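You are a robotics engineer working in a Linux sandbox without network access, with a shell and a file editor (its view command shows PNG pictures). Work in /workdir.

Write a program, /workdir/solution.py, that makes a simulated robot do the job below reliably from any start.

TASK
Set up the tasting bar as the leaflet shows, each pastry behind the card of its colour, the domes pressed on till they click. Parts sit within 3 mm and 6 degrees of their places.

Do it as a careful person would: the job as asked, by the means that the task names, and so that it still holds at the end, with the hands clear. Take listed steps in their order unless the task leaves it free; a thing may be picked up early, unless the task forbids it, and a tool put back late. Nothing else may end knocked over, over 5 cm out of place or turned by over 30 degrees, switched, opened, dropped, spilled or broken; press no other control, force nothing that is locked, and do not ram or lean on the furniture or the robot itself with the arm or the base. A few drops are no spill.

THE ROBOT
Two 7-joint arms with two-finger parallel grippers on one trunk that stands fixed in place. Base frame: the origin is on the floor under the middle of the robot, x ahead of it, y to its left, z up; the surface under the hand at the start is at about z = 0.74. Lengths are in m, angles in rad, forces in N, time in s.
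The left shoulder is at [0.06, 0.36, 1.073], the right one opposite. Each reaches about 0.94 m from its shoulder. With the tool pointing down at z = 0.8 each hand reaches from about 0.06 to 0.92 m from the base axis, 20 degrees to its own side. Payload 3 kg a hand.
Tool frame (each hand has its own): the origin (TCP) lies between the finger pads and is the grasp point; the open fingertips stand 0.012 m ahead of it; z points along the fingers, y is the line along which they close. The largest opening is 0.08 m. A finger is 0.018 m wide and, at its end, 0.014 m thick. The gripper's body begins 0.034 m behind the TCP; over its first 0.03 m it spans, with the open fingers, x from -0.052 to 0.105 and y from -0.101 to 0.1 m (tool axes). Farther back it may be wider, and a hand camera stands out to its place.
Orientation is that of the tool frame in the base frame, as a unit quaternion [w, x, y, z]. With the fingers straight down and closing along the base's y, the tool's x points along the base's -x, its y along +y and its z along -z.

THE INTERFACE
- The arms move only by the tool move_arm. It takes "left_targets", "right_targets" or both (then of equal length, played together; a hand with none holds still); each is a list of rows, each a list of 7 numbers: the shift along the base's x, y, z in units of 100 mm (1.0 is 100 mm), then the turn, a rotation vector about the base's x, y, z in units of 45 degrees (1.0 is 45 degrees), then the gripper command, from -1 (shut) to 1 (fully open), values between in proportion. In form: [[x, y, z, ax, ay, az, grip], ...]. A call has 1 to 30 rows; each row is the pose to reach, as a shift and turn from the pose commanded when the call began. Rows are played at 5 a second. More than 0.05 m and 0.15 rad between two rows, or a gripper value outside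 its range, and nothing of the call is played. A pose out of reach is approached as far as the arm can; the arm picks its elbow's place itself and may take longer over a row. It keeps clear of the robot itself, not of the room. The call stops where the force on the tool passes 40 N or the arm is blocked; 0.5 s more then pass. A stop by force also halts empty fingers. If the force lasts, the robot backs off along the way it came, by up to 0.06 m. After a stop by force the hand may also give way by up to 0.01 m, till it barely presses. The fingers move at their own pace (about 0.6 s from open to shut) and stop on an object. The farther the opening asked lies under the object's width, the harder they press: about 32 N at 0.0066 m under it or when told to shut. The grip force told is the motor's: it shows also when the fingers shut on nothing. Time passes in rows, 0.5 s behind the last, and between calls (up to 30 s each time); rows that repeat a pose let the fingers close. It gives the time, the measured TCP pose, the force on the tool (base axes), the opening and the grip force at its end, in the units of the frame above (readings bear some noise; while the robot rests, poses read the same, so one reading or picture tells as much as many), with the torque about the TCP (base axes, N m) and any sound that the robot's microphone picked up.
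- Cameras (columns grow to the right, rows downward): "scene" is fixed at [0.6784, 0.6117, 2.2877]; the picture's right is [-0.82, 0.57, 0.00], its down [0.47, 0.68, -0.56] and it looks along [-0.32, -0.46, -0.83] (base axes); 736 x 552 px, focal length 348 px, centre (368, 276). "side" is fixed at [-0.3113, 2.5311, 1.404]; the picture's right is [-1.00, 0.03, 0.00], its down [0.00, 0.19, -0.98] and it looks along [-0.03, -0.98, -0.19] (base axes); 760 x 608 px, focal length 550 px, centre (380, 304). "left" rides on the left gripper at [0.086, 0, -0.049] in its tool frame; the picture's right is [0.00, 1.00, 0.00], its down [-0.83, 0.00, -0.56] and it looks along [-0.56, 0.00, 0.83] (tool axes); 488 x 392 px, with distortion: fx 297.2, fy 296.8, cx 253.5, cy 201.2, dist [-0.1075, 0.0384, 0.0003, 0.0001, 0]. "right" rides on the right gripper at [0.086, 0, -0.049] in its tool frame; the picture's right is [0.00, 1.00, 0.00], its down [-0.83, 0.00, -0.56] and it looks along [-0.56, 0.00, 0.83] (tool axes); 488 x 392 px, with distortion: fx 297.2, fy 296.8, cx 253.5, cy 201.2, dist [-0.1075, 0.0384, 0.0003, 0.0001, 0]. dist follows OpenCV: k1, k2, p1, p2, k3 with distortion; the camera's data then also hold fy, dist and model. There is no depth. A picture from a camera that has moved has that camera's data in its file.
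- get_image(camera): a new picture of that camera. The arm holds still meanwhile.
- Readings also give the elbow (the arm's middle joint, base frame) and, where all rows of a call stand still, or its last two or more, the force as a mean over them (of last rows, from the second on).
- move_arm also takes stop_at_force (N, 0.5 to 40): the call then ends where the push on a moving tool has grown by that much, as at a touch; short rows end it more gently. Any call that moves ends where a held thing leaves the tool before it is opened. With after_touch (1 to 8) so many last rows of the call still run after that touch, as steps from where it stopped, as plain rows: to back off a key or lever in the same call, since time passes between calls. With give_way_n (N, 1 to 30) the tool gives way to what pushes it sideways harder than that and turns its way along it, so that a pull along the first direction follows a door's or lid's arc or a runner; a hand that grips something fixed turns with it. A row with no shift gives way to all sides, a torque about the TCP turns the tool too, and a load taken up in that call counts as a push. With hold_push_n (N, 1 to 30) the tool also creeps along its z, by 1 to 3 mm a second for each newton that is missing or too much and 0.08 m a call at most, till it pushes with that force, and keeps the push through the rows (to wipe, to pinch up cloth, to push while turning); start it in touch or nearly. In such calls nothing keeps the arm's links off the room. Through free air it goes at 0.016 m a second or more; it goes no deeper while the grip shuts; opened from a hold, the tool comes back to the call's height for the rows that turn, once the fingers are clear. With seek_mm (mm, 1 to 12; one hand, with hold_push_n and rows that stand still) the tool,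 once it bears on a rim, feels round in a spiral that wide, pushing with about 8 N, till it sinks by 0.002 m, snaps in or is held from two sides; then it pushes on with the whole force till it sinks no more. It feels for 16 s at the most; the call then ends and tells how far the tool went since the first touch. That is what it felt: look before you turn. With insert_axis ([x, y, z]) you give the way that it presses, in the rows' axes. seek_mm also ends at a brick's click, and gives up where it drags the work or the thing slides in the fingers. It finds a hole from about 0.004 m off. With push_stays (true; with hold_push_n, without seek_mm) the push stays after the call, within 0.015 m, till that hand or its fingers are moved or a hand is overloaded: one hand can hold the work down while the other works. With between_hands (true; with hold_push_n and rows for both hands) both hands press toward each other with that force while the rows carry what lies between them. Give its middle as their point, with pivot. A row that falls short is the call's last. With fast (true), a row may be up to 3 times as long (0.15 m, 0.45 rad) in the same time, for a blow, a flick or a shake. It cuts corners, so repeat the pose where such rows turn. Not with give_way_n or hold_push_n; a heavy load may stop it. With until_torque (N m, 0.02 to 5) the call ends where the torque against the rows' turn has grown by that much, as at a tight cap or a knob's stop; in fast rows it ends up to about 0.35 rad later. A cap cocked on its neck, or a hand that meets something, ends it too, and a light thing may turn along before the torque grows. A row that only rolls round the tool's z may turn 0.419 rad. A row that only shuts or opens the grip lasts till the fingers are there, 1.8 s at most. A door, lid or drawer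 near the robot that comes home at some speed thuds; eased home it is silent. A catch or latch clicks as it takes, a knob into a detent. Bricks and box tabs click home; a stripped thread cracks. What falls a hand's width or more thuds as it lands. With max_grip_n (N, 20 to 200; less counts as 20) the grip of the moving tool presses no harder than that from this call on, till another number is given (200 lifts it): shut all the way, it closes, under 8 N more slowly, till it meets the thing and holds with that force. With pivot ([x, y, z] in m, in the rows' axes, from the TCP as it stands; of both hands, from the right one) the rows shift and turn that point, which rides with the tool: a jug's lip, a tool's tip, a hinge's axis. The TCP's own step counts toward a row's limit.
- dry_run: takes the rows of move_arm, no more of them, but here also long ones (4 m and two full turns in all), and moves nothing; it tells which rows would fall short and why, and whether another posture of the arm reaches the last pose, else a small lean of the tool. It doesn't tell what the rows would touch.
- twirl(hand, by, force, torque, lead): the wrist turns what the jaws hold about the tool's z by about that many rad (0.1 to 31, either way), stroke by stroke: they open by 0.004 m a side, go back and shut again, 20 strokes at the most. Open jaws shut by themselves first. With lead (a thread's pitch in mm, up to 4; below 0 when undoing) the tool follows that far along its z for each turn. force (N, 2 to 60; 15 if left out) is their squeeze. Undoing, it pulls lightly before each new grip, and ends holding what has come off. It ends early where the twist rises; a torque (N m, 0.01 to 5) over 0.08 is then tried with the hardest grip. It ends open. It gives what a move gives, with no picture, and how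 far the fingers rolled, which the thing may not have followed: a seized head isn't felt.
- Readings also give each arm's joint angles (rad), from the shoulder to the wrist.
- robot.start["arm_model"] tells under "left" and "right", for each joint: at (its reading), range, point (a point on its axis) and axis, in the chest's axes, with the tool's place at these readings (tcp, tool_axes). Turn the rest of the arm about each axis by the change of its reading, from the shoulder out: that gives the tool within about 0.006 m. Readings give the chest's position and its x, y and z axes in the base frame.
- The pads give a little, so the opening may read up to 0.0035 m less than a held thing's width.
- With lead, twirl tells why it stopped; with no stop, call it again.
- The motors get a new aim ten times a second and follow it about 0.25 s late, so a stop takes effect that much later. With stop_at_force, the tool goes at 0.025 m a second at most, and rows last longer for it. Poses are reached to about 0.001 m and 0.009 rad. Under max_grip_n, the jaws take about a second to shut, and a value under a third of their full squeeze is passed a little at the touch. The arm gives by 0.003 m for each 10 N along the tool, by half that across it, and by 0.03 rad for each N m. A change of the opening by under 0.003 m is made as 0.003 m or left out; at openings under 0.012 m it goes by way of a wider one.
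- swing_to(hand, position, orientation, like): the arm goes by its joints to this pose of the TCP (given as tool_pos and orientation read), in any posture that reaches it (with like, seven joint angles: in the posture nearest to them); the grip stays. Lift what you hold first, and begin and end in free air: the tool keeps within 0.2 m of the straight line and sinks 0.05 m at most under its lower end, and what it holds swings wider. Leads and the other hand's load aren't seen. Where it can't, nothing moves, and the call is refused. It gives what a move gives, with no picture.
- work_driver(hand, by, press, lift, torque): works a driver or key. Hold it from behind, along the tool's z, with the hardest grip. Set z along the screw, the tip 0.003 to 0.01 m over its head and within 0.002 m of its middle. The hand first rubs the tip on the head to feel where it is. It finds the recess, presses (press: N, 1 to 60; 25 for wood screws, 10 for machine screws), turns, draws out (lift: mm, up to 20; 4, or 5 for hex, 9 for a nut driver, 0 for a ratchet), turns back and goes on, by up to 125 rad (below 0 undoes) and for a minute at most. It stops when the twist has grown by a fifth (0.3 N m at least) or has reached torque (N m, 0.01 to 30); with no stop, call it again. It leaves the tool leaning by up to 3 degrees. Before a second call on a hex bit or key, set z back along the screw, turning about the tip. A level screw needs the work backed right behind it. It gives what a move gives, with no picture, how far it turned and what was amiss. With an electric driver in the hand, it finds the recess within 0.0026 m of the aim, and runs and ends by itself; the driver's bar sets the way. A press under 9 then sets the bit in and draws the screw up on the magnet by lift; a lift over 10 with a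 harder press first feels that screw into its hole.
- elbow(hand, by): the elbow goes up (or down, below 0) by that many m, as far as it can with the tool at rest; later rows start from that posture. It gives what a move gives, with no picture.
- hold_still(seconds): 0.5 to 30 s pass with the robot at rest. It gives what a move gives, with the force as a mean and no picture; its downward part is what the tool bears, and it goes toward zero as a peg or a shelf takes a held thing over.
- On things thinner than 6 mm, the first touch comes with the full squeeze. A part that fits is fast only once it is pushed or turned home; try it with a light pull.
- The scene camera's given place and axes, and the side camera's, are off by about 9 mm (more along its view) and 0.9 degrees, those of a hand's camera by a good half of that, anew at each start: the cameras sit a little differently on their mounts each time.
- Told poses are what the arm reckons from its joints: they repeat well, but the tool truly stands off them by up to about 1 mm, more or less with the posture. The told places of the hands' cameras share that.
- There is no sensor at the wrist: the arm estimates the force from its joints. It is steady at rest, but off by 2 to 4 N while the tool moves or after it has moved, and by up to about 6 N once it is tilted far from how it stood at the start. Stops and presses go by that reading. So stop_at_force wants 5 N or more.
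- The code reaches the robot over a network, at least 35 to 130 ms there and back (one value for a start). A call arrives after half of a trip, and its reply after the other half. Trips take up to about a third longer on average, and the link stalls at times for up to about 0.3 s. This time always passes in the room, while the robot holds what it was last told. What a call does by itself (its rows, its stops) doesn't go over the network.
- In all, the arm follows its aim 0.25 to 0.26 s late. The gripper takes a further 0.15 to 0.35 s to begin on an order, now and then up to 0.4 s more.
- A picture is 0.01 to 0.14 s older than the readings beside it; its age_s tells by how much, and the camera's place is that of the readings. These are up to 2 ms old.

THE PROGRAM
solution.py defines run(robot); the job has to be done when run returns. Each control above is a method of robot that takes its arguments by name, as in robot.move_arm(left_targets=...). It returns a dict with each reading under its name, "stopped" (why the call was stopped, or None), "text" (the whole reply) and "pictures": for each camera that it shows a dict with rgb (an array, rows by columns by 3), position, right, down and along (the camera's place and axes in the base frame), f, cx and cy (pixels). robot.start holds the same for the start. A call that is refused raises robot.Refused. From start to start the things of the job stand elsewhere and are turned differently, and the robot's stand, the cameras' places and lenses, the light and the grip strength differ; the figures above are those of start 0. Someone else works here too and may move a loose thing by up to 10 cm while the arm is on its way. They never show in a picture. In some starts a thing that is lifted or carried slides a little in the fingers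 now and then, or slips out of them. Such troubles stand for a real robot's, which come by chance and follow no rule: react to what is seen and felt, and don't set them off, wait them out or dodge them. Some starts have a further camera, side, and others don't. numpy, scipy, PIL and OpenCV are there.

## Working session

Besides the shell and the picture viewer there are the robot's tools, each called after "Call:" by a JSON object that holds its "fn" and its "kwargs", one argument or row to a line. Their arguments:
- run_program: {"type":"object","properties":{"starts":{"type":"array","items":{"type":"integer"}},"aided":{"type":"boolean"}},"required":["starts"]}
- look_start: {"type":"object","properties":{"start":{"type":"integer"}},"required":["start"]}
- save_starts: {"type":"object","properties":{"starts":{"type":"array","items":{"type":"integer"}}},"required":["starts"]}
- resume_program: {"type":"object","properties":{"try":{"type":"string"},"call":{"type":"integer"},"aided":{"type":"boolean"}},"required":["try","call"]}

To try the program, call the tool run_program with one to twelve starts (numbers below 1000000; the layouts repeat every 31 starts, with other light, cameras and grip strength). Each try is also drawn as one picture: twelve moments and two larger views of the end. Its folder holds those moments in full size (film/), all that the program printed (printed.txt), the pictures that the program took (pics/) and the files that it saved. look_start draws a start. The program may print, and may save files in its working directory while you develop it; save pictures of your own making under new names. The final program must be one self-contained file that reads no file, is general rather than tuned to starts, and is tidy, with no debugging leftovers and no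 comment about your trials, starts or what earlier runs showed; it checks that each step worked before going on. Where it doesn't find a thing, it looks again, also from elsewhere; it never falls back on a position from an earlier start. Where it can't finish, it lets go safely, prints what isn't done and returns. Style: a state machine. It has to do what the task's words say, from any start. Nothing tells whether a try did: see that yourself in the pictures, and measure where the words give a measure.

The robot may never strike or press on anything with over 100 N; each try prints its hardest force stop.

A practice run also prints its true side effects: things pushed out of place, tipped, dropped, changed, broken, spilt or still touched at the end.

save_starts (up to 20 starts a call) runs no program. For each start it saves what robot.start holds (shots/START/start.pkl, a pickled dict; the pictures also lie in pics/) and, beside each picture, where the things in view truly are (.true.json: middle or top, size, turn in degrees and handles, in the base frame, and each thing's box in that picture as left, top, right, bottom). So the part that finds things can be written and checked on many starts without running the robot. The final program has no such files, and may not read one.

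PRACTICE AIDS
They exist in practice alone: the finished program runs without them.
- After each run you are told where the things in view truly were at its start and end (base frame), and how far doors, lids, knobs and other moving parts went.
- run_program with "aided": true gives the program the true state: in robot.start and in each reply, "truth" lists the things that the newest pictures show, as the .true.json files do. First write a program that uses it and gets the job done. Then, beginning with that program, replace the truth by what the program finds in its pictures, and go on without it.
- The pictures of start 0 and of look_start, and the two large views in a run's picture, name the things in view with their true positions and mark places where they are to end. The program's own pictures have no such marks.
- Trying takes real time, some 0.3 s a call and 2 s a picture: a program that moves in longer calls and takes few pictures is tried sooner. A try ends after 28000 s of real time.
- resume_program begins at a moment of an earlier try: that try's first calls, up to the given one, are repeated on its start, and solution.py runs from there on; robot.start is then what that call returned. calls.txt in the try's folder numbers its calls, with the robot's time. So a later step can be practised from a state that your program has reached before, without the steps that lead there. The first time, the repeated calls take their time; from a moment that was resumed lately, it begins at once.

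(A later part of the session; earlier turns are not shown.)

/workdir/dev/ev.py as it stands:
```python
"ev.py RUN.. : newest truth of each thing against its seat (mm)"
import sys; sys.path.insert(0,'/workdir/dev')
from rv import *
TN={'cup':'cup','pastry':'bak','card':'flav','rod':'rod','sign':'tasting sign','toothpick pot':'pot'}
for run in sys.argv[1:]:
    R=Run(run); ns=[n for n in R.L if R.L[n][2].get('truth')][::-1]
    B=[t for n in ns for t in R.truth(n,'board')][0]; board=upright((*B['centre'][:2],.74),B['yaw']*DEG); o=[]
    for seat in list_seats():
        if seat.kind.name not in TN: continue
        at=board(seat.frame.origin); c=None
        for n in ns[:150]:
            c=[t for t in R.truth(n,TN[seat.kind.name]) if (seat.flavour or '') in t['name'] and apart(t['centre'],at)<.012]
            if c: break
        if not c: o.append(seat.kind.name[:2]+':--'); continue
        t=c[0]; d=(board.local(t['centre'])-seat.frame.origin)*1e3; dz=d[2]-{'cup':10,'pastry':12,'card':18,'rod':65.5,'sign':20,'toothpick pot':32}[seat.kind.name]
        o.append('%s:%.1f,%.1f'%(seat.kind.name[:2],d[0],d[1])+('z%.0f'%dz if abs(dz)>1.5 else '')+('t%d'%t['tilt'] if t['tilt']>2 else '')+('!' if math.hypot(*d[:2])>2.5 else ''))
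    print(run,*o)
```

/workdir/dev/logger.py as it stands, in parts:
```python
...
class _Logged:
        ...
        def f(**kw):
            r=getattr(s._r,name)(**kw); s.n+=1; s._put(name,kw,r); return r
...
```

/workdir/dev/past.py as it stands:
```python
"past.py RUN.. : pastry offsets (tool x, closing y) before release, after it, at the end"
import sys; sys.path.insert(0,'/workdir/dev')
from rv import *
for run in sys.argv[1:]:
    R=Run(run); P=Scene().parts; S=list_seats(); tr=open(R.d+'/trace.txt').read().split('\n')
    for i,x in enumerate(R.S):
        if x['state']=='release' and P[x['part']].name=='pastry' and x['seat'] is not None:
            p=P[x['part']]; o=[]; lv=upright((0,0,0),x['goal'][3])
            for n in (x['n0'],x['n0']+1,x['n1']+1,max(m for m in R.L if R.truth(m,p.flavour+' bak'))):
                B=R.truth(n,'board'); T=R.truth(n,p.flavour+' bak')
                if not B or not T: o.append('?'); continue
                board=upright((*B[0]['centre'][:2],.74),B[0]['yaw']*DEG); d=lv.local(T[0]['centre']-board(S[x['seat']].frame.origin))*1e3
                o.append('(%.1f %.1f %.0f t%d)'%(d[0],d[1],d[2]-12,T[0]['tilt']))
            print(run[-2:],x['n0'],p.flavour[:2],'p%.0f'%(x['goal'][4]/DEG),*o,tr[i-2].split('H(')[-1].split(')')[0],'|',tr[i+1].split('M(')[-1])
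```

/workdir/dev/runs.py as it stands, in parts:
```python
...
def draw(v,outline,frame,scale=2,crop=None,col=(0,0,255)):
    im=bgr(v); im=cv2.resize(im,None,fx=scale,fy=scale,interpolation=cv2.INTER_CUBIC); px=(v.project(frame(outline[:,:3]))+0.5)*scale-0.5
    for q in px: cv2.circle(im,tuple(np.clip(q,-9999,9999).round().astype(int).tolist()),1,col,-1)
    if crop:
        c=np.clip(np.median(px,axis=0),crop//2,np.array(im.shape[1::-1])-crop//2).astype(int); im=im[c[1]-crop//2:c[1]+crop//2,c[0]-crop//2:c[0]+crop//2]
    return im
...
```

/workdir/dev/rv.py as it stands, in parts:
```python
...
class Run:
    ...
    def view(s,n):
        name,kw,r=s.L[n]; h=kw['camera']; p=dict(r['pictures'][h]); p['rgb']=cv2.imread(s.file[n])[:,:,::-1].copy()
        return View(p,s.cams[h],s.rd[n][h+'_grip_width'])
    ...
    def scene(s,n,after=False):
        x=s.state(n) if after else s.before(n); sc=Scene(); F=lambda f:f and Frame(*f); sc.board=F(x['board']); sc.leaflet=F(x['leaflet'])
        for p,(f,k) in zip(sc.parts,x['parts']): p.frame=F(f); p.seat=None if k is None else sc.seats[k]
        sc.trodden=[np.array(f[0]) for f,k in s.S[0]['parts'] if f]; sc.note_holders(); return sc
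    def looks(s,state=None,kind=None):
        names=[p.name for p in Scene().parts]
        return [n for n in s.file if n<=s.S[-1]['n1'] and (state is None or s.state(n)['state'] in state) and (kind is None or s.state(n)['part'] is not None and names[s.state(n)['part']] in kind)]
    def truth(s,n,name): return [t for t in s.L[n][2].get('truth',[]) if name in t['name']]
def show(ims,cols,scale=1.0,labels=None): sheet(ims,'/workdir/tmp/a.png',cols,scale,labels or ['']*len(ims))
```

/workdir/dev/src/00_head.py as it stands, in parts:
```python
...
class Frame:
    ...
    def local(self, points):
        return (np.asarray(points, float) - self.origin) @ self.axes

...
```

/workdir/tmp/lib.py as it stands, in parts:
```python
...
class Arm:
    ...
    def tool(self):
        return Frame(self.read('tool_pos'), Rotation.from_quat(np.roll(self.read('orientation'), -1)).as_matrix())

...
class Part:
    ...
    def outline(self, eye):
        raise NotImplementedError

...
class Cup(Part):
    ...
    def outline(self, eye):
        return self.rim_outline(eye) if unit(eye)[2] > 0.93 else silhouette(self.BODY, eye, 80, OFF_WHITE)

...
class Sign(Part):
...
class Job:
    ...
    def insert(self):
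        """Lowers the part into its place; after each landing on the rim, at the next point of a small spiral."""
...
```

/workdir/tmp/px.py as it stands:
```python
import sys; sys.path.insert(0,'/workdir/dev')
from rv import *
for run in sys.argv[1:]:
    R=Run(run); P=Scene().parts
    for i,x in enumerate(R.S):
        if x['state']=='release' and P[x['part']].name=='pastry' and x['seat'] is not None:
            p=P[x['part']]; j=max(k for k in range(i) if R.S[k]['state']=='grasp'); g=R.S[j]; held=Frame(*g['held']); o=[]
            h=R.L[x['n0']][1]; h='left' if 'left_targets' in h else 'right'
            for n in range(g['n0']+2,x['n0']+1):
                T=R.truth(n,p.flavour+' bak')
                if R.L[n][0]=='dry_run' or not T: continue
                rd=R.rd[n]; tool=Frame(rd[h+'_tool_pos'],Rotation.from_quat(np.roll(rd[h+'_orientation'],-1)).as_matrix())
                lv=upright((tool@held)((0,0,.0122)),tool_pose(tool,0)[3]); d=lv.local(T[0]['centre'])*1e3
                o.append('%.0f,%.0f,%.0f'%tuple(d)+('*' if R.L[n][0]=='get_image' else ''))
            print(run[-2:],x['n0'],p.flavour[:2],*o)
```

```bash
cd /workdir; sed -i 's/d=(board.local(t\[.centre.\])-seat.frame.origin)\*1e3;/d=(board.local(t["centre"])-seat.frame.origin)*1e3-(0,.5,0);/' dev/ev.py; python3 dev/ev.py 026_start{1,4,5,23}; python3 dev/past.py 026_start{1,4,5,23} | cut -c1-110; python3 tmp/px.py 026_start{5,23} | cut -c1-100; grep -c centre runs/026*/trace.txt
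```

```text
026_start1 cu:-0.0,1.0 cu:-1.0,0.0 cu:-1.0,1.0 cu:-1.0,1.0 pa:-0.0,1.0 pa:-1.0,1.0 pa:1.0,1.0 pa:-2.0,-0.0 ca:-0.0,1.0t4 ca:-1.0,1.0t3 ca:0.0,-1.0t5 ca:0.0,1.0t3 to:-1.0,-0.0 ro:-1.0,0.0 ro:-1.0,0.0 si:0.0,0.0
026_start4 cu:0.7,0.1 cu:0.8,-0.4 cu:1.0,-0.8 cu:0.1,-1.2 pa:-0.3,0.1 pa:0.8,-0.4 pa:-0.1,-1.8 pa:1.1,-1.3 ca:0.0,-0.0 ca:0.2,-0.5t5 ca:-0.6,0.1 ca:0.6,-0.4 to:0.3,-1.5 ro:-0.4,0.1 ro:1.1,0.1 si:-0.2,0.1
026_start5 cu:-0.2,-0.6 cu:-0.1,0.5 cu:1.0,-0.4 cu:1.1,0.7 pa:-1.1,-1.6 pa:-0.1,0.5 pa:1.0,0.6 pa:0.1,0.7 ca:-0.3,-2.7t4! ca:-0.3,-0.6 ca:-0.2,-1.5t4 ca:-0.1,-0.4t5 to:0.2,0.6 ro:-1.0,-1.2 ro:1.3,-0.6 si:4.3,-3.7z7t5!
026_start23 cu:-0.3,1.4 cu:-1.2,1.4 cu:-0.0,0.6 cu:0.1,0.7 pa:1.6,4.5! pa:-0.1,0.5 pa:1.0,0.6 pa:1.1,0.7 ca:-0.5,0.3 ca:-1.4,1.3t4 ca:-- ca:-1.1,-0.5 to:-0.7,-1.4 ro:-0.1,0.8 ro:0.3,-0.7 si:0.1,0.1
t1 228 ye p-20 (1.8 -0.2 7 t0) (2.6 -0.8 0 t0) (2.6 -0.8 0 t0) (1.8 -0.2 0 t0) 0.0,0.0 p0.0 y0.0 0.60 54 | 2.2
t1 238 ye p0 (-0.9 0.7 0 t0) (-0.9 0.7 0 t0) (-0.9 0.7 0 t0) (-0.7 1.7 0 t0) 231 328 choose > CENTRE yellow_pa
t1 261 br p-20 (0.5 1.4 7 t0) (0.5 1.4 0 t0) (0.5 1.4 0 t0) (-1.7 1.2 0 t0) 0.0,0.0 p0.0 y0.0 0.68 61 | 1.2,-1
t1 274 br p0 (-1.2 -1.7 0 t0) (-1.2 -1.7 0 t0) (-1.2 -1.7 0 t0) (-1.2 -1.7 0 t0) 264 379 choose > CENTRE brown
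t1 320 gr p-20 (1.2 1.3 7 t0) (0.3 1.5 0 t0) (0.3 1.5 0 t0) (0.3 1.5 0 t0) 0.0,0.0 p0.0 y0.0 0.71 63 | 1.6,-0.
t1 369 pu p28 (-2.2 -1.2 9 t0) (-1.8 0.1 0 t0) (-1.8 0.1 0 t0) (-1.8 0.1 0 t0) 0.0,0.0 p0.0 y0.0 0.98 86 | 1.8
t4 160 br p-10 (2.1 -0.3 7 t1) (2.0 1.1 0 t0) (2.0 1.1 0 t0) (1.3 0.4 0 t0) 0.0,0.0 p0.0 y0.0 0.69 62 | 1.1,1.
t4 170 br p0 (0.6 0.5 0 t0) (0.1 1.4 0 t0) (0.1 1.4 0 t0) (0.1 1.4 0 t0) 163 238 choose > CENTRE brown_pastry 
t4 193 pu p-10 (1.5 0.5 7 t0) (1.5 0.5 0 t0) (1.5 0.5 0 t0) (0.7 1.0 0 t0) 0.0,0.0 p0.0 y0.0 0.72 64 | 2.2,-1.
t4 203 pu p0 (-0.2 0.2 0 t0) (-0.2 0.2 0 t0) (-0.2 0.2 0 t0) (-0.7 1.0 0 t0) 196 285 choose > CENTRE purple_pa
t4 229 gr p10 (0.7 -0.3 6 t0) (0.7 -0.3 0 t0) (0.7 -0.3 0 t0) (0.7 -0.3 0 t0) 0.0,0.0 p0.0 y0.0 0.82 54 | -0.1
t4 239 gr p0 (0.8 -0.4 0 t0) (0.8 -0.4 0 t0) (0.8 -0.4 0 t0) (0.5 0.5 0 t0) 232 343 choose > CENTRE green_past
t4 267 ye p10 (0.2 1.2 6 t0) (0.2 0.2 0 t0) (0.2 0.2 0 t0) (0.1 -0.8 0 t0) 0.0,0.0 p0.0 y0.0 0.62 47 | 0.2,-0.
t5 163 ye p-10 (-0.0 0.1 5 t0) (0.5 -0.8 0 t0) (0.5 -0.8 0 t0) (0.8 0.6 0 t0) 0.0,0.0 p0.0 y0.0 0.74 65 | 0.6,
t5 186 br p-20 (2.4 1.6 6 t0) (2.4 1.6 0 t0) (2.4 1.6 0 t0) (1.1 -0.3 0 t0) 0.0,0.0 p0.0 y0.0 0.76 67 | 1.6,1.
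t5 196 br p0 (-0.2 1.4 0 t0) (-0.2 1.4 0 t0) (-0.2 1.4 0 t0) (0.7 1.0 0 t0) 189 263 choose > CENTRE brown_past
t5 206 br p0 (-0.8 0.4 0 t0) (-0.5 1.4 0 t0) (-0.5 1.4 0 t0) (0.5 1.1 0 t0) 199 278 choose > CENTRE brown_past
t5 216 br p0 (-0.8 0.4 0 t0) (-0.8 0.4 0 t0) (-0.8 0.4 0 t0) (0.5 1.1 0 t0) 209 291 choose > CENTRE brown_past
t5 328 gr p28 (0.4 -1.0 7 t1) (0.4 -1.0 0 t0) (0.4 -1.0 0 t0) (-0.4 -1.5 0 t0) 0.0,0.0 p0.0 y0.0 0.96 80 | 0.3
t5 351 pu p42 (-0.8 0.7 8 t0) (-2.4 1.9 0 t0) (-2.4 1.9 0 t0) (-0.2 1.5 0 t0) 0.0,0.0 p0.0 y0.0 0.87 66 | 3.0,
t5 361 pu p0 (1.2 0.9 0 t0) (1.2 0.9 0 t0) (1.2 0.9 0 t0) (1.2 0.9 0 t0) 354 499 choose > CENTRE purple_pastry
t5 375 pu p0 (0.7 0.8 0 t0) (0.7 0.8 0 t0) (0.7 0.8 0 t0) (0.0 1.5 0 t0) 364 514 choose > CENTRE purple_pastry
23 208 pu p0 (-2.2 0.5 5 t0) (-0.2 1.5 0 t0) (-0.2 1.5 0 t0) (-0.2 1.5 0 t0) 0.0,0.0 p0.0 y0.0 0.56 32 | 1.4,-
23 235 gr p-0 (1.4 0.0 6 t0) (1.4 0.0 0 t0) (1.4 0.0 0 t0) (-2.8 4.4 0 t0) 0.0,0.0 p0.0 y0.0 0.62 29 | -2.5,-1
23 249 gr p0 (-0.2 2.2 0 t0) (-0.2 2.2 0 t0) (-0.2 2.2 0 t0) (3.8 3.6 0 t0) 238 330 choose > CENTRE green_past
23 272 ye p0 (0.4 0.9 6 t0) (0.4 0.9 0 t0) (0.4 0.9 0 t0) (0.4 0.9 0 t0) 0.0,0.0 p0.0 y0.0 0.66 33 | 0.4,-0.9 
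23 295 br p-0 (-0.2 -0.8 6 t0) (-0.2 -0.8 0 t0) (-0.2 -0.8 0 t0) (1.5 0.5 0 t0) 0.0,0.0 p0.0 y0.0 0.45 25 | 0.
t5 163 ye -0,-1,-4 -0,-1,-4* -1,0,-4 -1,0,-4 -0,0,-0 -1,-0,-1 -1,-0,-1* -0,0,-1 -0,0,-1* -0,1,-1 0,0
t5 186 br 0,-1,-4 0,-1,-4* 0,-1,-3 0,-1,-3 -0,-0,-0 0,0,-0 0,0,-0* 0,0,0 0,0,0* 1,0,-0 0,-0,-0 0,-0,
t5 196 br 0,-1,-4 0,-1,-4* 0,-1,-3 0,-1,-3 -0,-0,-0 0,0,-0 0,0,-0* 0,0,0 0,0,0* 1,0,-0 0,-0,-0 0,-0,
t5 206 br 0,-1,-4 0,-1,-4* 0,-1,-3 0,-1,-3 -0,-0,-0 0,0,-0 0,0,-0* 0,0,0 0,0,0* 1,0,-0 0,-0,-0 0,-0,
t5 216 br 0,-1,-4 0,-1,-4* 0,-1,-3 0,-1,-3 -0,-0,-0 0,0,-0 0,0,-0* 0,0,0 0,0,0* 1,0,-0 0,-0,-0 0,-0,
t5 328 gr -0,-0,-4 -0,-0,-4* -1,1,-4 -1,1,-4 -1,-0,-0 -1,-0,0 -1,-0,0* -1,0,1 -1,0,1* -1,0,0 -1,-1,0
t5 351 pu -2,0,-3 -2,0,-3* -2,-1,-3 -2,-1,-3 -1,-0,-0 -2,-0,0 -2,-0,0* -2,-0,0 -2,-0,0* -2,-0,0 -1,-
t5 361 pu -2,0,-3 -2,0,-3* -2,-1,-3 -2,-1,-3 -1,-0,-0 -2,-0,0 -2,-0,0* -2,-0,0 -2,-0,0* -2,-0,0 -1,-
t5 375 pu -2,0,-3 -2,0,-3* -2,-1,-3 -2,-1,-3 -1,-0,-0 -2,-0,0 -2,-0,0* -2,-0,0 -2,-0,0* -2,-0,0 -1,-
23 208 pu -2,0,-3 -2,0,-3* -1,0,-3 -1,0,-3 -2,0,-0 -2,0,-1 -2,0,-1* -2,1,-0 -2,1,-0* -2,0,-1 -2,1,-1
23 235 gr -1,-0,-3 -1,-0,-3* -0,1,-3 -1,1,-3 2,0,-0 2,0,1 2,0,1* 2,1,0 2,1,0* 1,1,0 2,1,0 2,1,0* 1,1
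23 249 gr -1,-0,-3 -1,-0,-3* -0,1,-3 -1,1,-3 2,0,-0 2,0,1 2,0,1* 2,1,0 2,1,0* 1,1,0 2,1,0 2,1,0* 1,1
23 272 ye -1,-0,-4 -1,-0,-4* -1,-0,-4 -1,-0,-4 -0,-0,-0 1,-1,-1 1,-1,-1* 0,-0,-0 0,-0,-0* -0,-1,0 1,
23 295 br -0,0,-2 -0,0,-2* -0,-0,-2 -0,-0,-2 0,0,-0 0,-1,-0 0,-1,-0* 1,-0,-0 -1,-1,-0* 0,-1,0 1,-0,-
runs/026_start1/trace.txt:2
runs/026_start23/trace.txt:1
runs/026_start4/trace.txt:3
runs/026_start5/trace.txt:5
```

```bash
cd /workdir; tail -22 runs/026_start5/trace.txt | cut -c1-220; grep -n -A1 -B1 'centre >' runs/026_start23/trace.txt | cut -c1-160 | head -40
```

```text
672 928 check > CHOOSE rod r B(0.1,-0.2 0.98 63) M(1.0,0.3 0.88 106)
673 928 choose > APPROACH rod r cost 3 yaw 210>207 pitch 0 Seat
673 934 approach > GRASP rod r M(1.6,0.8 0.93 111)
677 944 grasp > CARRY rod r M(1.1,0.8 0.78 93) H(0.0,0.0 p0.0 y0.0 0.85 52)
685 948 carry > AIM rod r
687 952 aim > INSERT rod r H(0.0,0.0 p0.0 y0.0 0.90 55) B(0.3,-0.2 0.90 35) H(0.0,0.0 p0.0 y0.0 0.69 42) B(0.2,0.2 0.94 31)
691 956 insert > RELEASE rod r
693 959 release > CHECK rod r
695 959 check > CHOOSE rod r B(0.5,-0.6 1.00 34) M(1.5,0.3 0.91 109)
696 959 choose > APPROACH sign r cost 4 yaw 169>87 pitch 0 Seat
696 965 approach > GRASP sign r M(-3.5,0.4 0.93 223)
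700 974 grasp > CARRY sign r M(0.3,-0.0 0.55 74) H(0.0,0.0 p0.0 y0.0 0.47 48)
707 978 carry > AIM sign r
709 982 aim > INSERT sign r H(0.0,0.0 p0.0 y0.0 0.35 36) B(-0.6,-0.5 0.96 48) H(0.0,0.0 p0.0 y0.0 0.38 39) B(-0.7,-0.3 0.98 49)
713 985 insert > RELEASE sign r left1.6
715 988 release > CHECK sign r
717 990 check > SURVEY sign r B(-0.7,-0.1 0.98 46) M(-3.9,-1.2 0.87 208) !!is not in its place
719 1058 survey > SURVEY sign r Rto(0.3,-0.4 0.85 122) Rdo(1.0,-0.3 0.93 149) Rdo(1.0,-0.9 1.00 160) Rdo(1.3,-0.1 1.00 158) Rdo(0.2,-1.1 0.99 157) Rro(0.8,0.1 0.44 161) Rro(0.3,-1.7 0.44 213) Rca(-1.3,1.0 0.90 160) Rca(-
774 1117 survey > CHOOSE sign r Rto(0.4,-0.4 0.86 123) Rdo(1.1,-0.0 0.97 153) Rdo(1.0,-0.9 1.00 160) Rdo(1.3,-0.1 1.00 158) Rdo(0.2,-1.1 0.99 157) Rro(0.8,0.1 0.44 160) Rro(0.3,-1.7 0.45 215) Rca(-1.5,1.0 0.96 159) Rca(-
812 1117 choose > CHOOSE sign r cost 4 yaw 169>87 pitch 0 Seat
812 1117 choose > FINISH sign r cost 4 yaw 169>87 pitch 0 Seat
812 1126 finish > DONE sign r
66-238 330 choose > CENTRE green_pastry l cost 4 yaw -63>-63 pitch 0 Seat
67:238 349 centre > RELEASE green_pastry l B(-0.3,0.5 0.87 137)
68-249 352 release > CHECK green_pastry l
```

```bash
cd /workdir; cat dev/show.py dev/held.py dev/pic.py; python3 dev/show.py 026_start5 699 718 'tasting sign' | cut -c1-200
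```

```text
"show.py RUN a b [truth name] : calls a..b, compact (mm)"
import sys; sys.path.insert(0,'/workdir/dev')
from runs import *
run=sys.argv[1]; L=log(run,False); name=sys.argv[4] if len(sys.argv)>4 else None
mm=lambda v:' '.join('%.1f'%(x*1000) for x in v)
k=0
for n,c,kw,r in L:
    if c=='get_image': k+=1
    if not int(sys.argv[2])<=n<=int(sys.argv[3]) or c=='dry_run': continue
    tr=''
    if name: tr=' | '.join('%s t%s y%s'%(' '.join('%.0f'%(x*1000) for x in t['centre']),t['tilt'],t['yaw']) for t in r.get('truth',[]) if name in t['name'])
    if c=='move_arm':
        h='left' if 'left_targets' in kw else 'right'; rows=kw[h+'_targets']; e=rows[-1]
        print(n,'%.0f'%r['t'],h[0],len(rows),*[v for k_,v in kw.items() if 'targets' not in k_],'d(%.1f %.1f %.1f)'%tuple(np.array(e[:3])*100),'@',mm(r[h+'_tool_pos']),'F',*r[h+'_ft_force'],'w%.1f g%.1f'%(r[h+'_grip_width']*1000,r[h+'_grasp_force']),(r['stopped'] or '').replace('stopped in ','').replace('the ','').replace(' hand','')[:42],r.get('heard') or '',tr)
    else: print(n,c,'#%d'%k if c=='get_image' else '',tr)
"held.py RUN a b [cols] : looks in calls a..b, cropped round the hand, with the held outline after that state"
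import sys; sys.path.insert(0,'/workdir/dev')
from rv import *
R=Run(sys.argv[1]); P=Scene().parts; ims=[]; lab=[]
for n in R.file:
    if int(sys.argv[2])<=n<=int(sys.argv[3]):
        v=R.view(n); x=R.state(n); p=P[x['part']]
        f=v.tool@Frame(*x['held']) if x['held'] and v.opening<p.width+.004 else (x['parts'][x['part']][0] and Frame(*x['parts'][x['part']][0]))
        im=draw(v,p.held_outline(f.local(v.place))[::2],f,1.5) if f else cv2.resize(bgr(v),None,fx=1.5,fy=1.5)
        ims.append(im[120:560,140:620]); lab.append('%d %s'%(n,x['state']))
show(ims,int(sys.argv[4]) if len(sys.argv)>4 else 3,1.0,lab)
"pic.py RUN cols scale call.. : pictures of these calls -> tmp/a.png"
import sys; sys.path.insert(0,'/workdir/dev')
from runs import *
P={n:p for n,h,p,rd in pics(sys.argv[1])}; ns=[int(a) for a in sys.argv[4:]]
sheet([P[n]['rgb'][:,:,::-1].copy() for n in ns],'/workdir/tmp/a.png',int(sys.argv[2]),float(sys.argv[3]),[str(n) for n in ns])
699 965 r 15 d(-267.5 307.8 -82.1) @ 402.5 258.0 837.4 F 0.1 0.3 -1.1 w39.7 g0.0   359 266 762 t0 y169.0
700 get_image #163 359 266 762 t0 y169.0
701 966 r 2 d(-3.2 0.6 -5.0) @ 399.7 258.7 831.9 F 1.1 -0.4 -1.9 w39.7 g0.0   359 266 762 t0 y169.0
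702 969 r 14 5.0 d(-0.4 -0.1 -54.5) @ 398.7 259.0 776.9 F -1.2 -0.7 -1.8 w39.7 g0.0   359 266 762 t0 y169.0
703 get_image #164 359 266 762 t0 y169.0
704 970 r 2 d(0.6 -0.3 0.5) @ 399.5 258.4 777.9 F 0.9 -3.4 -3.1 w39.7 g0.1   359 266 762 t0 y169.0
705 972 r 3 200.0 d(0.0 0.0 0.0) @ 399.6 258.3 778.1 F 0.6 -3.4 -2.1 w18.0 g27.0   359 266 763 t0 y169.0
706 974 r 6 d(0.0 0.0 30.0) @ 399.9 258.4 808.3 F -0.7 -1.0 -2.1 w18.0 g27.3   359 266 792 t0 y169.0
707 get_image #165 359 266 792 t0 y169.0
709 978 r 15 d(272.0 -253.9 162.8) @ 671.2 4.3 970.6 F -1.7 -0.7 -1.9 w18.0 g26.4   673 46 955 t0 y87.0
710 get_image #166 673 46 956 t0 y87.0
711 979 r 2 d(0.2 0.8 -3.0) @ 672.1 5.7 968.2 F -2.5 -0.3 -3.3 w18.0 g26.6   674 47 953 t0 y87.0
712 982 r 9 6.0 d(-0.7 -0.6 -33.1) @ 671.5 4.6 934.5 F -0.7 0.5 -3.2 w18.0 g26.9   673 46 919 t1 y87.0
713 get_image #167 673 46 919 t1 y87.0
714 983 r 2 6.0 d(0.2 0.6 -7.4) @ 671.4 5.4 927.0 F -0.2 -0.4 -1.1 w18.0 g27.1   673 47 911 t0 y87.0
715 985 r 8 6.0 d(0.3 -0.2 -15.9) @ 671.8 5.3 912.7 F 0.3 -1.6 1.5 w18.0 g27.0   673 48 900 t4 y88.0
716 987 r 3 d(0.0 0.0 0.0) @ 671.6 5.3 911.3 F 0.8 0.1 -1.5 w27.0 g0.1   671 46 900 t5 y88.0
717 988 r 6 d(0.0 0.0 60.0) @ 671.2 5.4 971.6 F -0.5 1.2 -1.8 w27.0 g0.0   671 46 900 t5 y88.0
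718 get_image #168 671 46 900 t5 y88.0
```

```bash
cd /workdir; grep -n 'purple_card' runs/026_start23/trace.txt | cut -c1-170 | head -24;  grep -n -B3 -A8 'dome.*!!slipped' runs/026_start23/trace.txt | cut -c1-200; grep -n -B3 -A3 'brown_card.*!!slipped' runs/026_start23/trace.txt | cut -c1-200
```

```text
153:663 875 choose > APPROACH purple_card r cost 6 yaw 2>-3 pitch -10 Seat
154:663 885 approach > GRASP purple_card r M(0.3,-0.5 1.00 60)
155:667 894 grasp > CARRY purple_card r M(1.3,0.6 0.80 47) H(2.9,-0.0 p0.0 y-0.2 0.75 55)
156:674 898 carry > AIM purple_card r
157:676 902 aim > INSERT purple_card r H(0.0,0.0 p0.0 y0.0 0.72 53) B(0.1,0.4 0.93 146) H(0.0,-0.1 p2.4 y-0.5 0.85 64) B(0.1,0.6 0.97 71)
158:680 908 insert > AIM purple_card r left11.0
159:684 908 aim > INSERT purple_card r H(0.3,-0.1 p1.6 y0.4 0.86 64) B(-0.1,0.4 1.00 75)
160:685 914 insert > AIM purple_card r left11.1
161:689 914 aim > INSERT purple_card r H(0.1,-0.1 p0.8 y0.2 0.85 64) B(0.4,0.3 0.99 78)
162:690 919 insert > AIM purple_card r left11.0
163:694 919 aim > INSERT purple_card r H(0.1,-0.1 p0.5 y0.1 0.85 64) B(0.2,0.1 0.96 76)
164:695 925 insert > AIM purple_card r left11.2
165:699 925 aim > INSERT purple_card r H(0.0,0.0 p0.0 y0.0 0.76 56) B(-0.1,0.3 0.99 75)
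166:700 930 insert > AIM purple_card r left11.0
167:704 930 aim > INSERT purple_card r H(0.0,0.0 p0.0 y0.0 0.75 56) B(0.4,0.4 0.96 78)
168:705 936 insert > AIM purple_card r left10.9
169:709 936 aim > INSERT purple_card r H(0.0,0.0 p0.0 y0.0 0.75 56) B(0.4,0.2 0.95 74)
170:710 942 insert > AIM purple_card r left10.6
171:714 942 aim > INSERT purple_card r H(0.0,0.0 p0.0 y0.0 0.72 54) B(0.3,0.3 0.99 76)
172:715 948 insert > AIM purple_card r left10.7
173:719 948 aim > INSERT purple_card r H(0.0,0.0 p0.0 y0.0 0.52 39) B(0.1,0.6 0.94 77)
174:720 954 insert > AIM purple_card r left10.7
175:724 954 aim > INSERT purple_card r H(0.0,0.0 p0.0 y0.0 0.54 40) B(0.6,0.3 0.97 76)
176:725 960 insert > AIM purple_card r left10.7
121-412 563 aim > INSERT dome r H(0.0,0.0 p0.0 y0.0 0.00 0) B(0.2,0.2 0.99 74) H(0.0,0.0 p0.0 y0.0 0.00 0) B(-0.0,0.5 0.92 57)
122-416 568 insert > AIM dome r left5.5
123-420 568 aim > INSERT dome r H(0.0,0.0 p0.0 y0.0 0.00 0) B(-0.1,0.5 0.92 54)
124:421 574 insert > SURVEY dome r left10.3 !!slipped out
125-425 634 survey > CHOOSE dome r Rpa(0.3,0.8 0.76 226) Rdo(1.0,-0.6 1.00 155) Rdo(1.1,0.3 0.89 139) Rdo(0.8,-0.5 0.99 153) missing 
126-474 634 choose > APPROACH dome l cost 1 yaw 0>-3 pitch 0 Seat
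127-474 647 approach > GRASP dome l M(-2.2,2.8 0.83 35)
128-481 654 grasp > SURVEY dome l !!not between the fingers
129-485 719 survey > CHOOSE dome l Rpa(0.6,0.5 0.70 215) Rdo(0.8,-0.7 0.97 151) Rdo(1.0,1.2 1.00 158) Rdo(1.1,-0.3 0.87 138) missing 
130-539 719 choose > APPROACH dome l cost 1 yaw -30>-33 pitch 0 Seat
131-539 733 approach > GRASP dome l M(-2.4,1.4 0.82 33)
132-546 742 grasp > CARRY dome l M(3.6,-2.1 0.38 10) H(0.0,0.0 p0.0 y0.0 0.00 0)
148-594 788 check > CHOOSE dome l B(0.1,0.1 0.96 162) M(0.4,0.0 0.93 37)
149-595 788 choose > APPROACH brown_card r cost 7 yaw 2>-3 pitch -10 Seat
150-595 798 approach > GRASP brown_card r M(1.3,0.5 0.93 56)
151:601 809 grasp > SURVEY brown_card r M(0.3,0.2 0.85 50) H(0.0,0.0 p0.0 y0.0 0.47 31) !!slipped out
152-609 875 survey > CHOOSE brown_card r Rdo(0.9,-0.8 0.97 151) Rdo(0.9,0.1 0.90 141) Rdo(0.3,-0.4 0.95 131) Rdo(0.7,-0.7 0.99 153) missing 
153-663 875 choose > APPROACH purple_card r cost 6 yaw 2>-3 pitch -10 Seat
154-663 885 approach > GRASP purple_card r M(0.3,-0.5 1.00 60)
```

```bash
cd /workdir; sed -i 's/v.opening<p.width+.004/x["state"]!="release"/' dev/held.py; python3 dev/held.py 026_start5 700 718 3
```

```text
(no output)
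```

View /workdir/tmp/a.png

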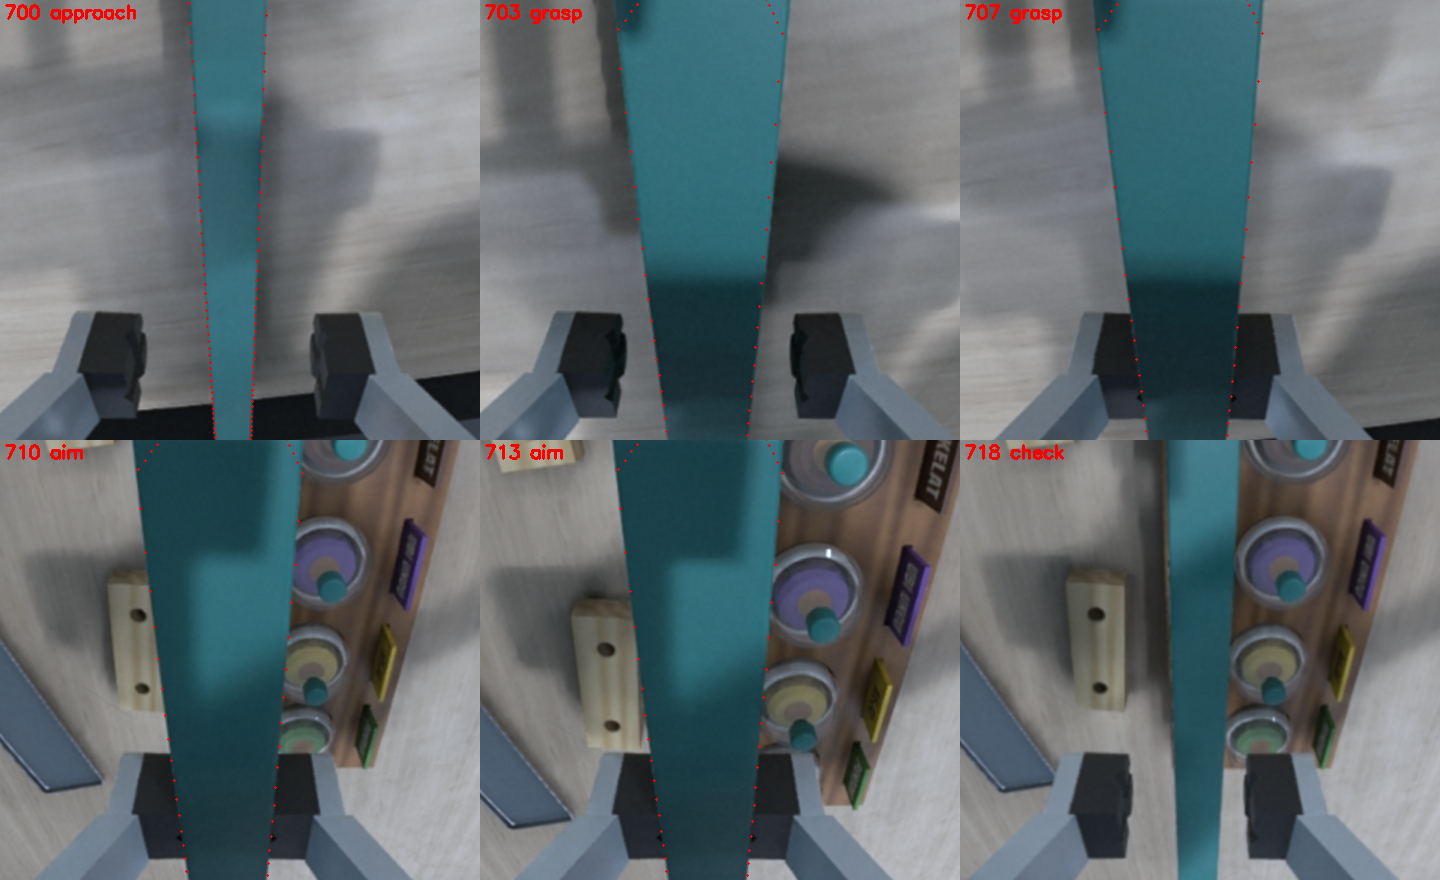

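```bash
cd /workdir; cat > tmp/q.py <<'E'
import sys; sys.path.insert(0,'/workdir/dev')
from rv import *
ims=[]
for run in ['026_start5','026_start4','026_start1','026_start23']:
    R=Run(run); n=R.looks(['approach'],['sign'])[0]; v=R.view(n); p=Sign(); T=R.truth(n,'tasting sign')[0]
    f0=R.scene(n).parts[0].frame; f=R.scene(n,True).parts[0].frame; print(run,n,np.round(f0.local(T['centre'])*1e3,1),np.round(f.local(T['centre'])*1e3,1),np.round(f.local(v.tool.origin)*1e3),np.round(f.local(v.place)*1e3))
    ims.append(draw(v,p.outline(f.local(v.place)),f,2)[:,380:640])
show(ims,4)
E
python3 tmp/q.py
```

```text
026_start5 700 [ 1.5 -0.7 22. ] [-5.   0.4 22. ] [-50.   0.  98.] [-136.    2.  153.]
026_start4 697 [-0.2 -0.2 22. ] [-1.7  0.3 22. ] [-75.   0.  97.] [-162.    1.  151.]
026_start1 698 [ 0.3 -0.8 22. ] [-0.7 -0.7 22. ] [-47.  -0.  97.] [-131.    1.  143.]
026_start23 1094 [-0.5  0.3 22. ] [-0.1  0.  22. ] [-45.  -1.  98.] [-125.    2.  132.]
```

View /workdir/tmp/a.png

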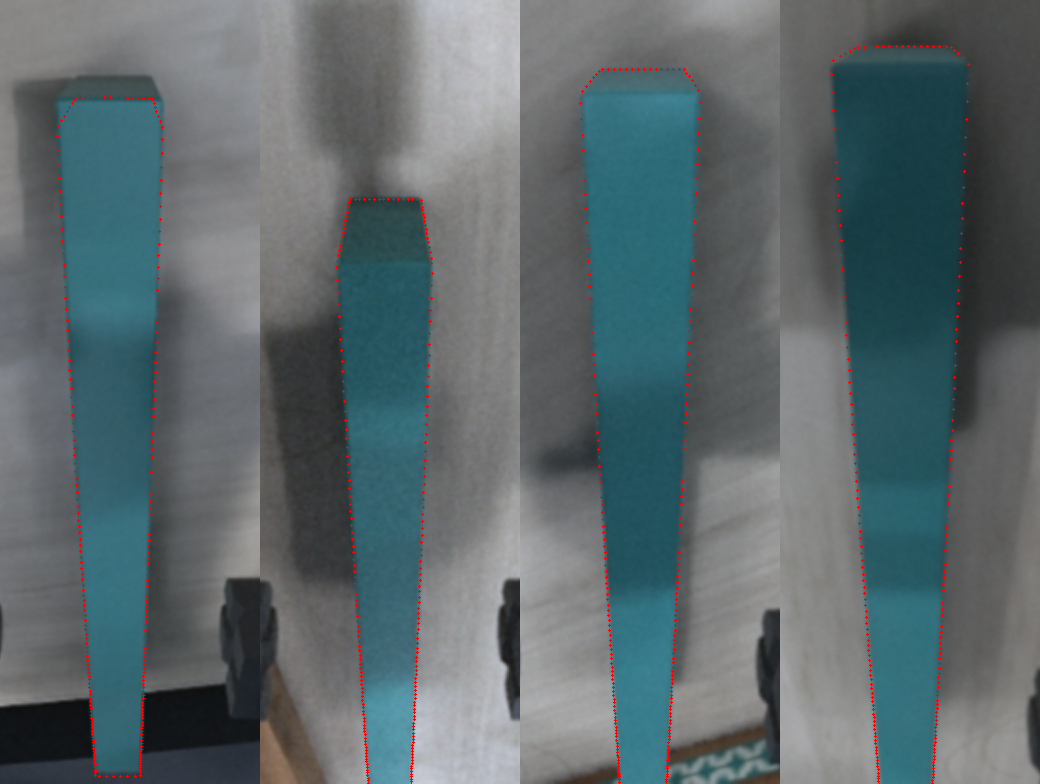

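```bash
cd /workdir; python3 dev/show.py 026_start23 666 700 'purple flav' | cut -c1-170; python3 dev/held.py 026_start23 667 690 4;  grep -n 'purple_card' runs/026_start23/trace.txt | cut -c1-170 | sed -n '33,48p'
```

```text
666 885 r 13 d(-5.4 160.1 -99.9) @ 782.5 -68.1 839.5 F -1.5 0.2 1.6 w63.7 g0.2   783 -69 768 t0 y-88.0
667 get_image #159 783 -69 768 t0 y-88.0
668 886 r 2 d(1.0 -0.7 -5.2) @ 783.4 -68.6 834.6 F -1.5 0.5 0.9 w63.7 g0.1   783 -69 768 t0 y-88.0
669 889 r 14 5.0 d(0.1 -0.2 -55.3) @ 784.4 -68.8 778.8 F -0.2 1.5 1.0 w63.7 g0.2   783 -69 768 t0 y-88.0
670 get_image #160 783 -69 768 t0 y-88.0
671 891 r 2 d(-1.5 0.0 0.5) @ 783.0 -69.1 780.2 F 0.0 0.2 0.0 w63.7 g0.0   783 -69 768 t0 y-88.0
672 893 r 3 20.0 d(0.0 0.0 0.0) @ 782.2 -68.6 779.8 F 0.6 0.5 0.4 w49.9 g17.2   782 -69 769 t0 y-88.0
673 894 r 6 d(0.0 0.0 30.0) @ 782.6 -69.1 809.6 F -0.3 0.8 0.8 w49.9 g17.6   783 -69 799 t0 y-88.0
674 get_image #161 783 -69 799 t0 y-88.0
676 898 r 15 d(-232.5 158.6 38.2) @ 550.1 89.3 847.7 F 0.2 0.8 0.6 w49.9 g17.4   550 89 837 t0 y-93.0
677 get_image #162 550 89 837 t0 y-93.0
678 900 r 2 d(0.4 0.0 -3.0) @ 550.0 89.3 844.8 F -0.7 0.4 1.5 w49.9 g16.9   550 89 834 t0 y-93.0
679 902 r 9 6.0 d(0.5 0.0 -33.0) @ 550.4 90.2 812.3 F -0.7 0.3 1.5 w49.9 g17.8   551 90 801 t0 y-93.0
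680 get_image #163 551 90 801 t0 y-93.0
681 904 r 3 6.0 d(-0.9 -0.6 -8.5) @ 549.9 88.7 803.6 F -0.2 0.6 1.4 w49.9 g17.0   550 89 793 t2 y-93.0
682 905 r 8 6.0 d(-0.4 0.9 -15.8) @ 549.4 90.5 798.8 F -0.1 0.4 1.6 w49.9 g17.7 row 6 (right): force on tool changed by as  550 90 788 t2 y-93.0
683 907 r 6 6.0 d(0.0 0.0 -11.0) @ 549.8 90.3 798.8 F -1.0 0.9 1.0 w49.9 g17.2 row 4 (right): force on tool changed by as  550 90 788 t2 y-93.0
684 908 r 3 d(0.0 0.0 18.0) @ 549.6 89.5 816.5 F -1.0 0.9 0.9 w49.9 g17.6   551 89 806 t2 y-93.0
685 get_image #164 550 89 806 t2 y-93.0
686 909 r 4 6.0 d(-1.9 1.0 -12.8) @ 547.5 90.5 804.2 F 0.1 0.6 0.4 w49.9 g17.1   549 90 793 t4 y-93.0
687 911 r 9 6.0 d(0.2 -0.0 -16.5) @ 547.4 90.4 798.8 F -1.3 0.2 1.4 w49.9 g17.6 row 5 (right): force on tool changed by as  549 90 788 t4 y-93.0
688 912 r 6 6.0 d(0.0 0.0 -11.1) @ 547.3 90.5 798.8 F -0.4 0.1 1.0 w49.9 g16.9 row 3 (right): force on tool changed by as  549 91 788 t4 y-93.0
689 914 r 3 d(0.0 0.0 18.0) @ 547.4 90.4 816.5 F -1.8 0.4 0.2 w49.9 g17.5   549 90 806 t4 y-93.0
690 get_image #165 549 90 806 t4 y-93.0
691 915 r 4 6.0 d(0.3 -1.5 -12.8) @ 548.4 89.3 804.3 F 0.6 1.3 0.3 w49.9 g17.7   550 89 793 t5 y-94.0
692 917 r 9 6.0 d(-0.7 -0.4 -16.6) @ 547.6 88.7 798.7 F -1.3 0.6 1.4 w49.9 g17.7 row 5 (right): force on tool changed by as  549 88 788 t5 y-94.0
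693 918 r 6 6.0 d(0.0 0.0 -11.0) @ 547.5 88.7 798.7 F -1.5 0.7 1.4 w49.9 g17.7 row 3 (right): force on tool changed by as  549 88 788 t5 y-94.0
694 919 r 3 d(0.0 0.0 18.0) @ 547.1 88.7 816.8 F -0.4 1.1 1.1 w49.9 g16.9   549 89 806 t5 y-94.0
695 get_image #166 549 89 806 t5 y-94.0
696 921 r 4 6.0 d(0.6 2.1 -13.1) @ 548.5 90.8 803.5 F 0.6 1.1 1.7 w49.9 g17.6   550 91 793 t5 y-94.0
697 922 r 8 6.0 d(-0.8 0.0 -15.8) @ 547.4 91.3 798.9 F -1.3 0.4 0.5 w49.9 g17.5 row 5 (right): force on tool changed by as  549 91 788 t5 y-94.0
698 924 r 6 6.0 d(0.0 0.0 -11.2) @ 547.4 91.3 798.9 F -0.1 1.4 1.0 w49.9 g18.2 row 3 (right): force on tool changed by as  549 91 788 t5 y-94.0
699 925 r 3 d(0.0 0.0 18.0) @ 547.4 91.0 816.4 F -0.5 2.2 1.5 w49.9 g17.4   549 91 806 t5 y-94.0
700 get_image #167 549 91 806 t5 y-94.0
185:750 985 put_back > CARRY purple_card r
186:750 988 carry > AIM purple_card r
187:752 992 aim > INSERT purple_card r H(0.0,0.0 p0.0 y0.0 0.49 36) H(0.0,0.0 p0.0 y0.0 0.48 36)
188:756 998 insert > AIM purple_card r left10.5
189:760 998 aim > INSERT purple_card r H(0.0,0.0 p0.0 y0.0 0.46 34)
190:761 1003 insert > AIM purple_card r left10.3
191:765 1003 aim > INSERT purple_card r H(0.0,0.0 p0.0 y0.0 0.47 35)
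192:766 1009 insert > AIM purple_card r left10.5
193:770 1009 aim > INSERT purple_card r H(0.0,-17.8 p0.0 y0.0 0.63 60)
194:771 1013 insert > RELEASE purple_card r
195:773 1016 release > CHECK purple_card r
196:775 1018 check > SURVEY purple_card r M(-0.8,-0.6 0.52 32) M(3.4,2.5 0.33 19) !!did not stay where it was set down
197:777 1084 survey > SURVEY purple_card r Rdo(0.9,-0.5 1.00 136) Rdo(0.8,-0.3 0.83 131) Rdo(0.6,-0.7 0.93 129) Rdo(0.8,-0.9 0.97 154) missing purple card
198:830 1143 survey > CHOOSE purple_card r Rdo(0.9,-0.5 1.00 136) Rdo(1.3,0.6 0.87 137) Rdo(0.7,0.2 0.88 121) Rdo(0.9,-0.6 0.99 153) missing purple card
```

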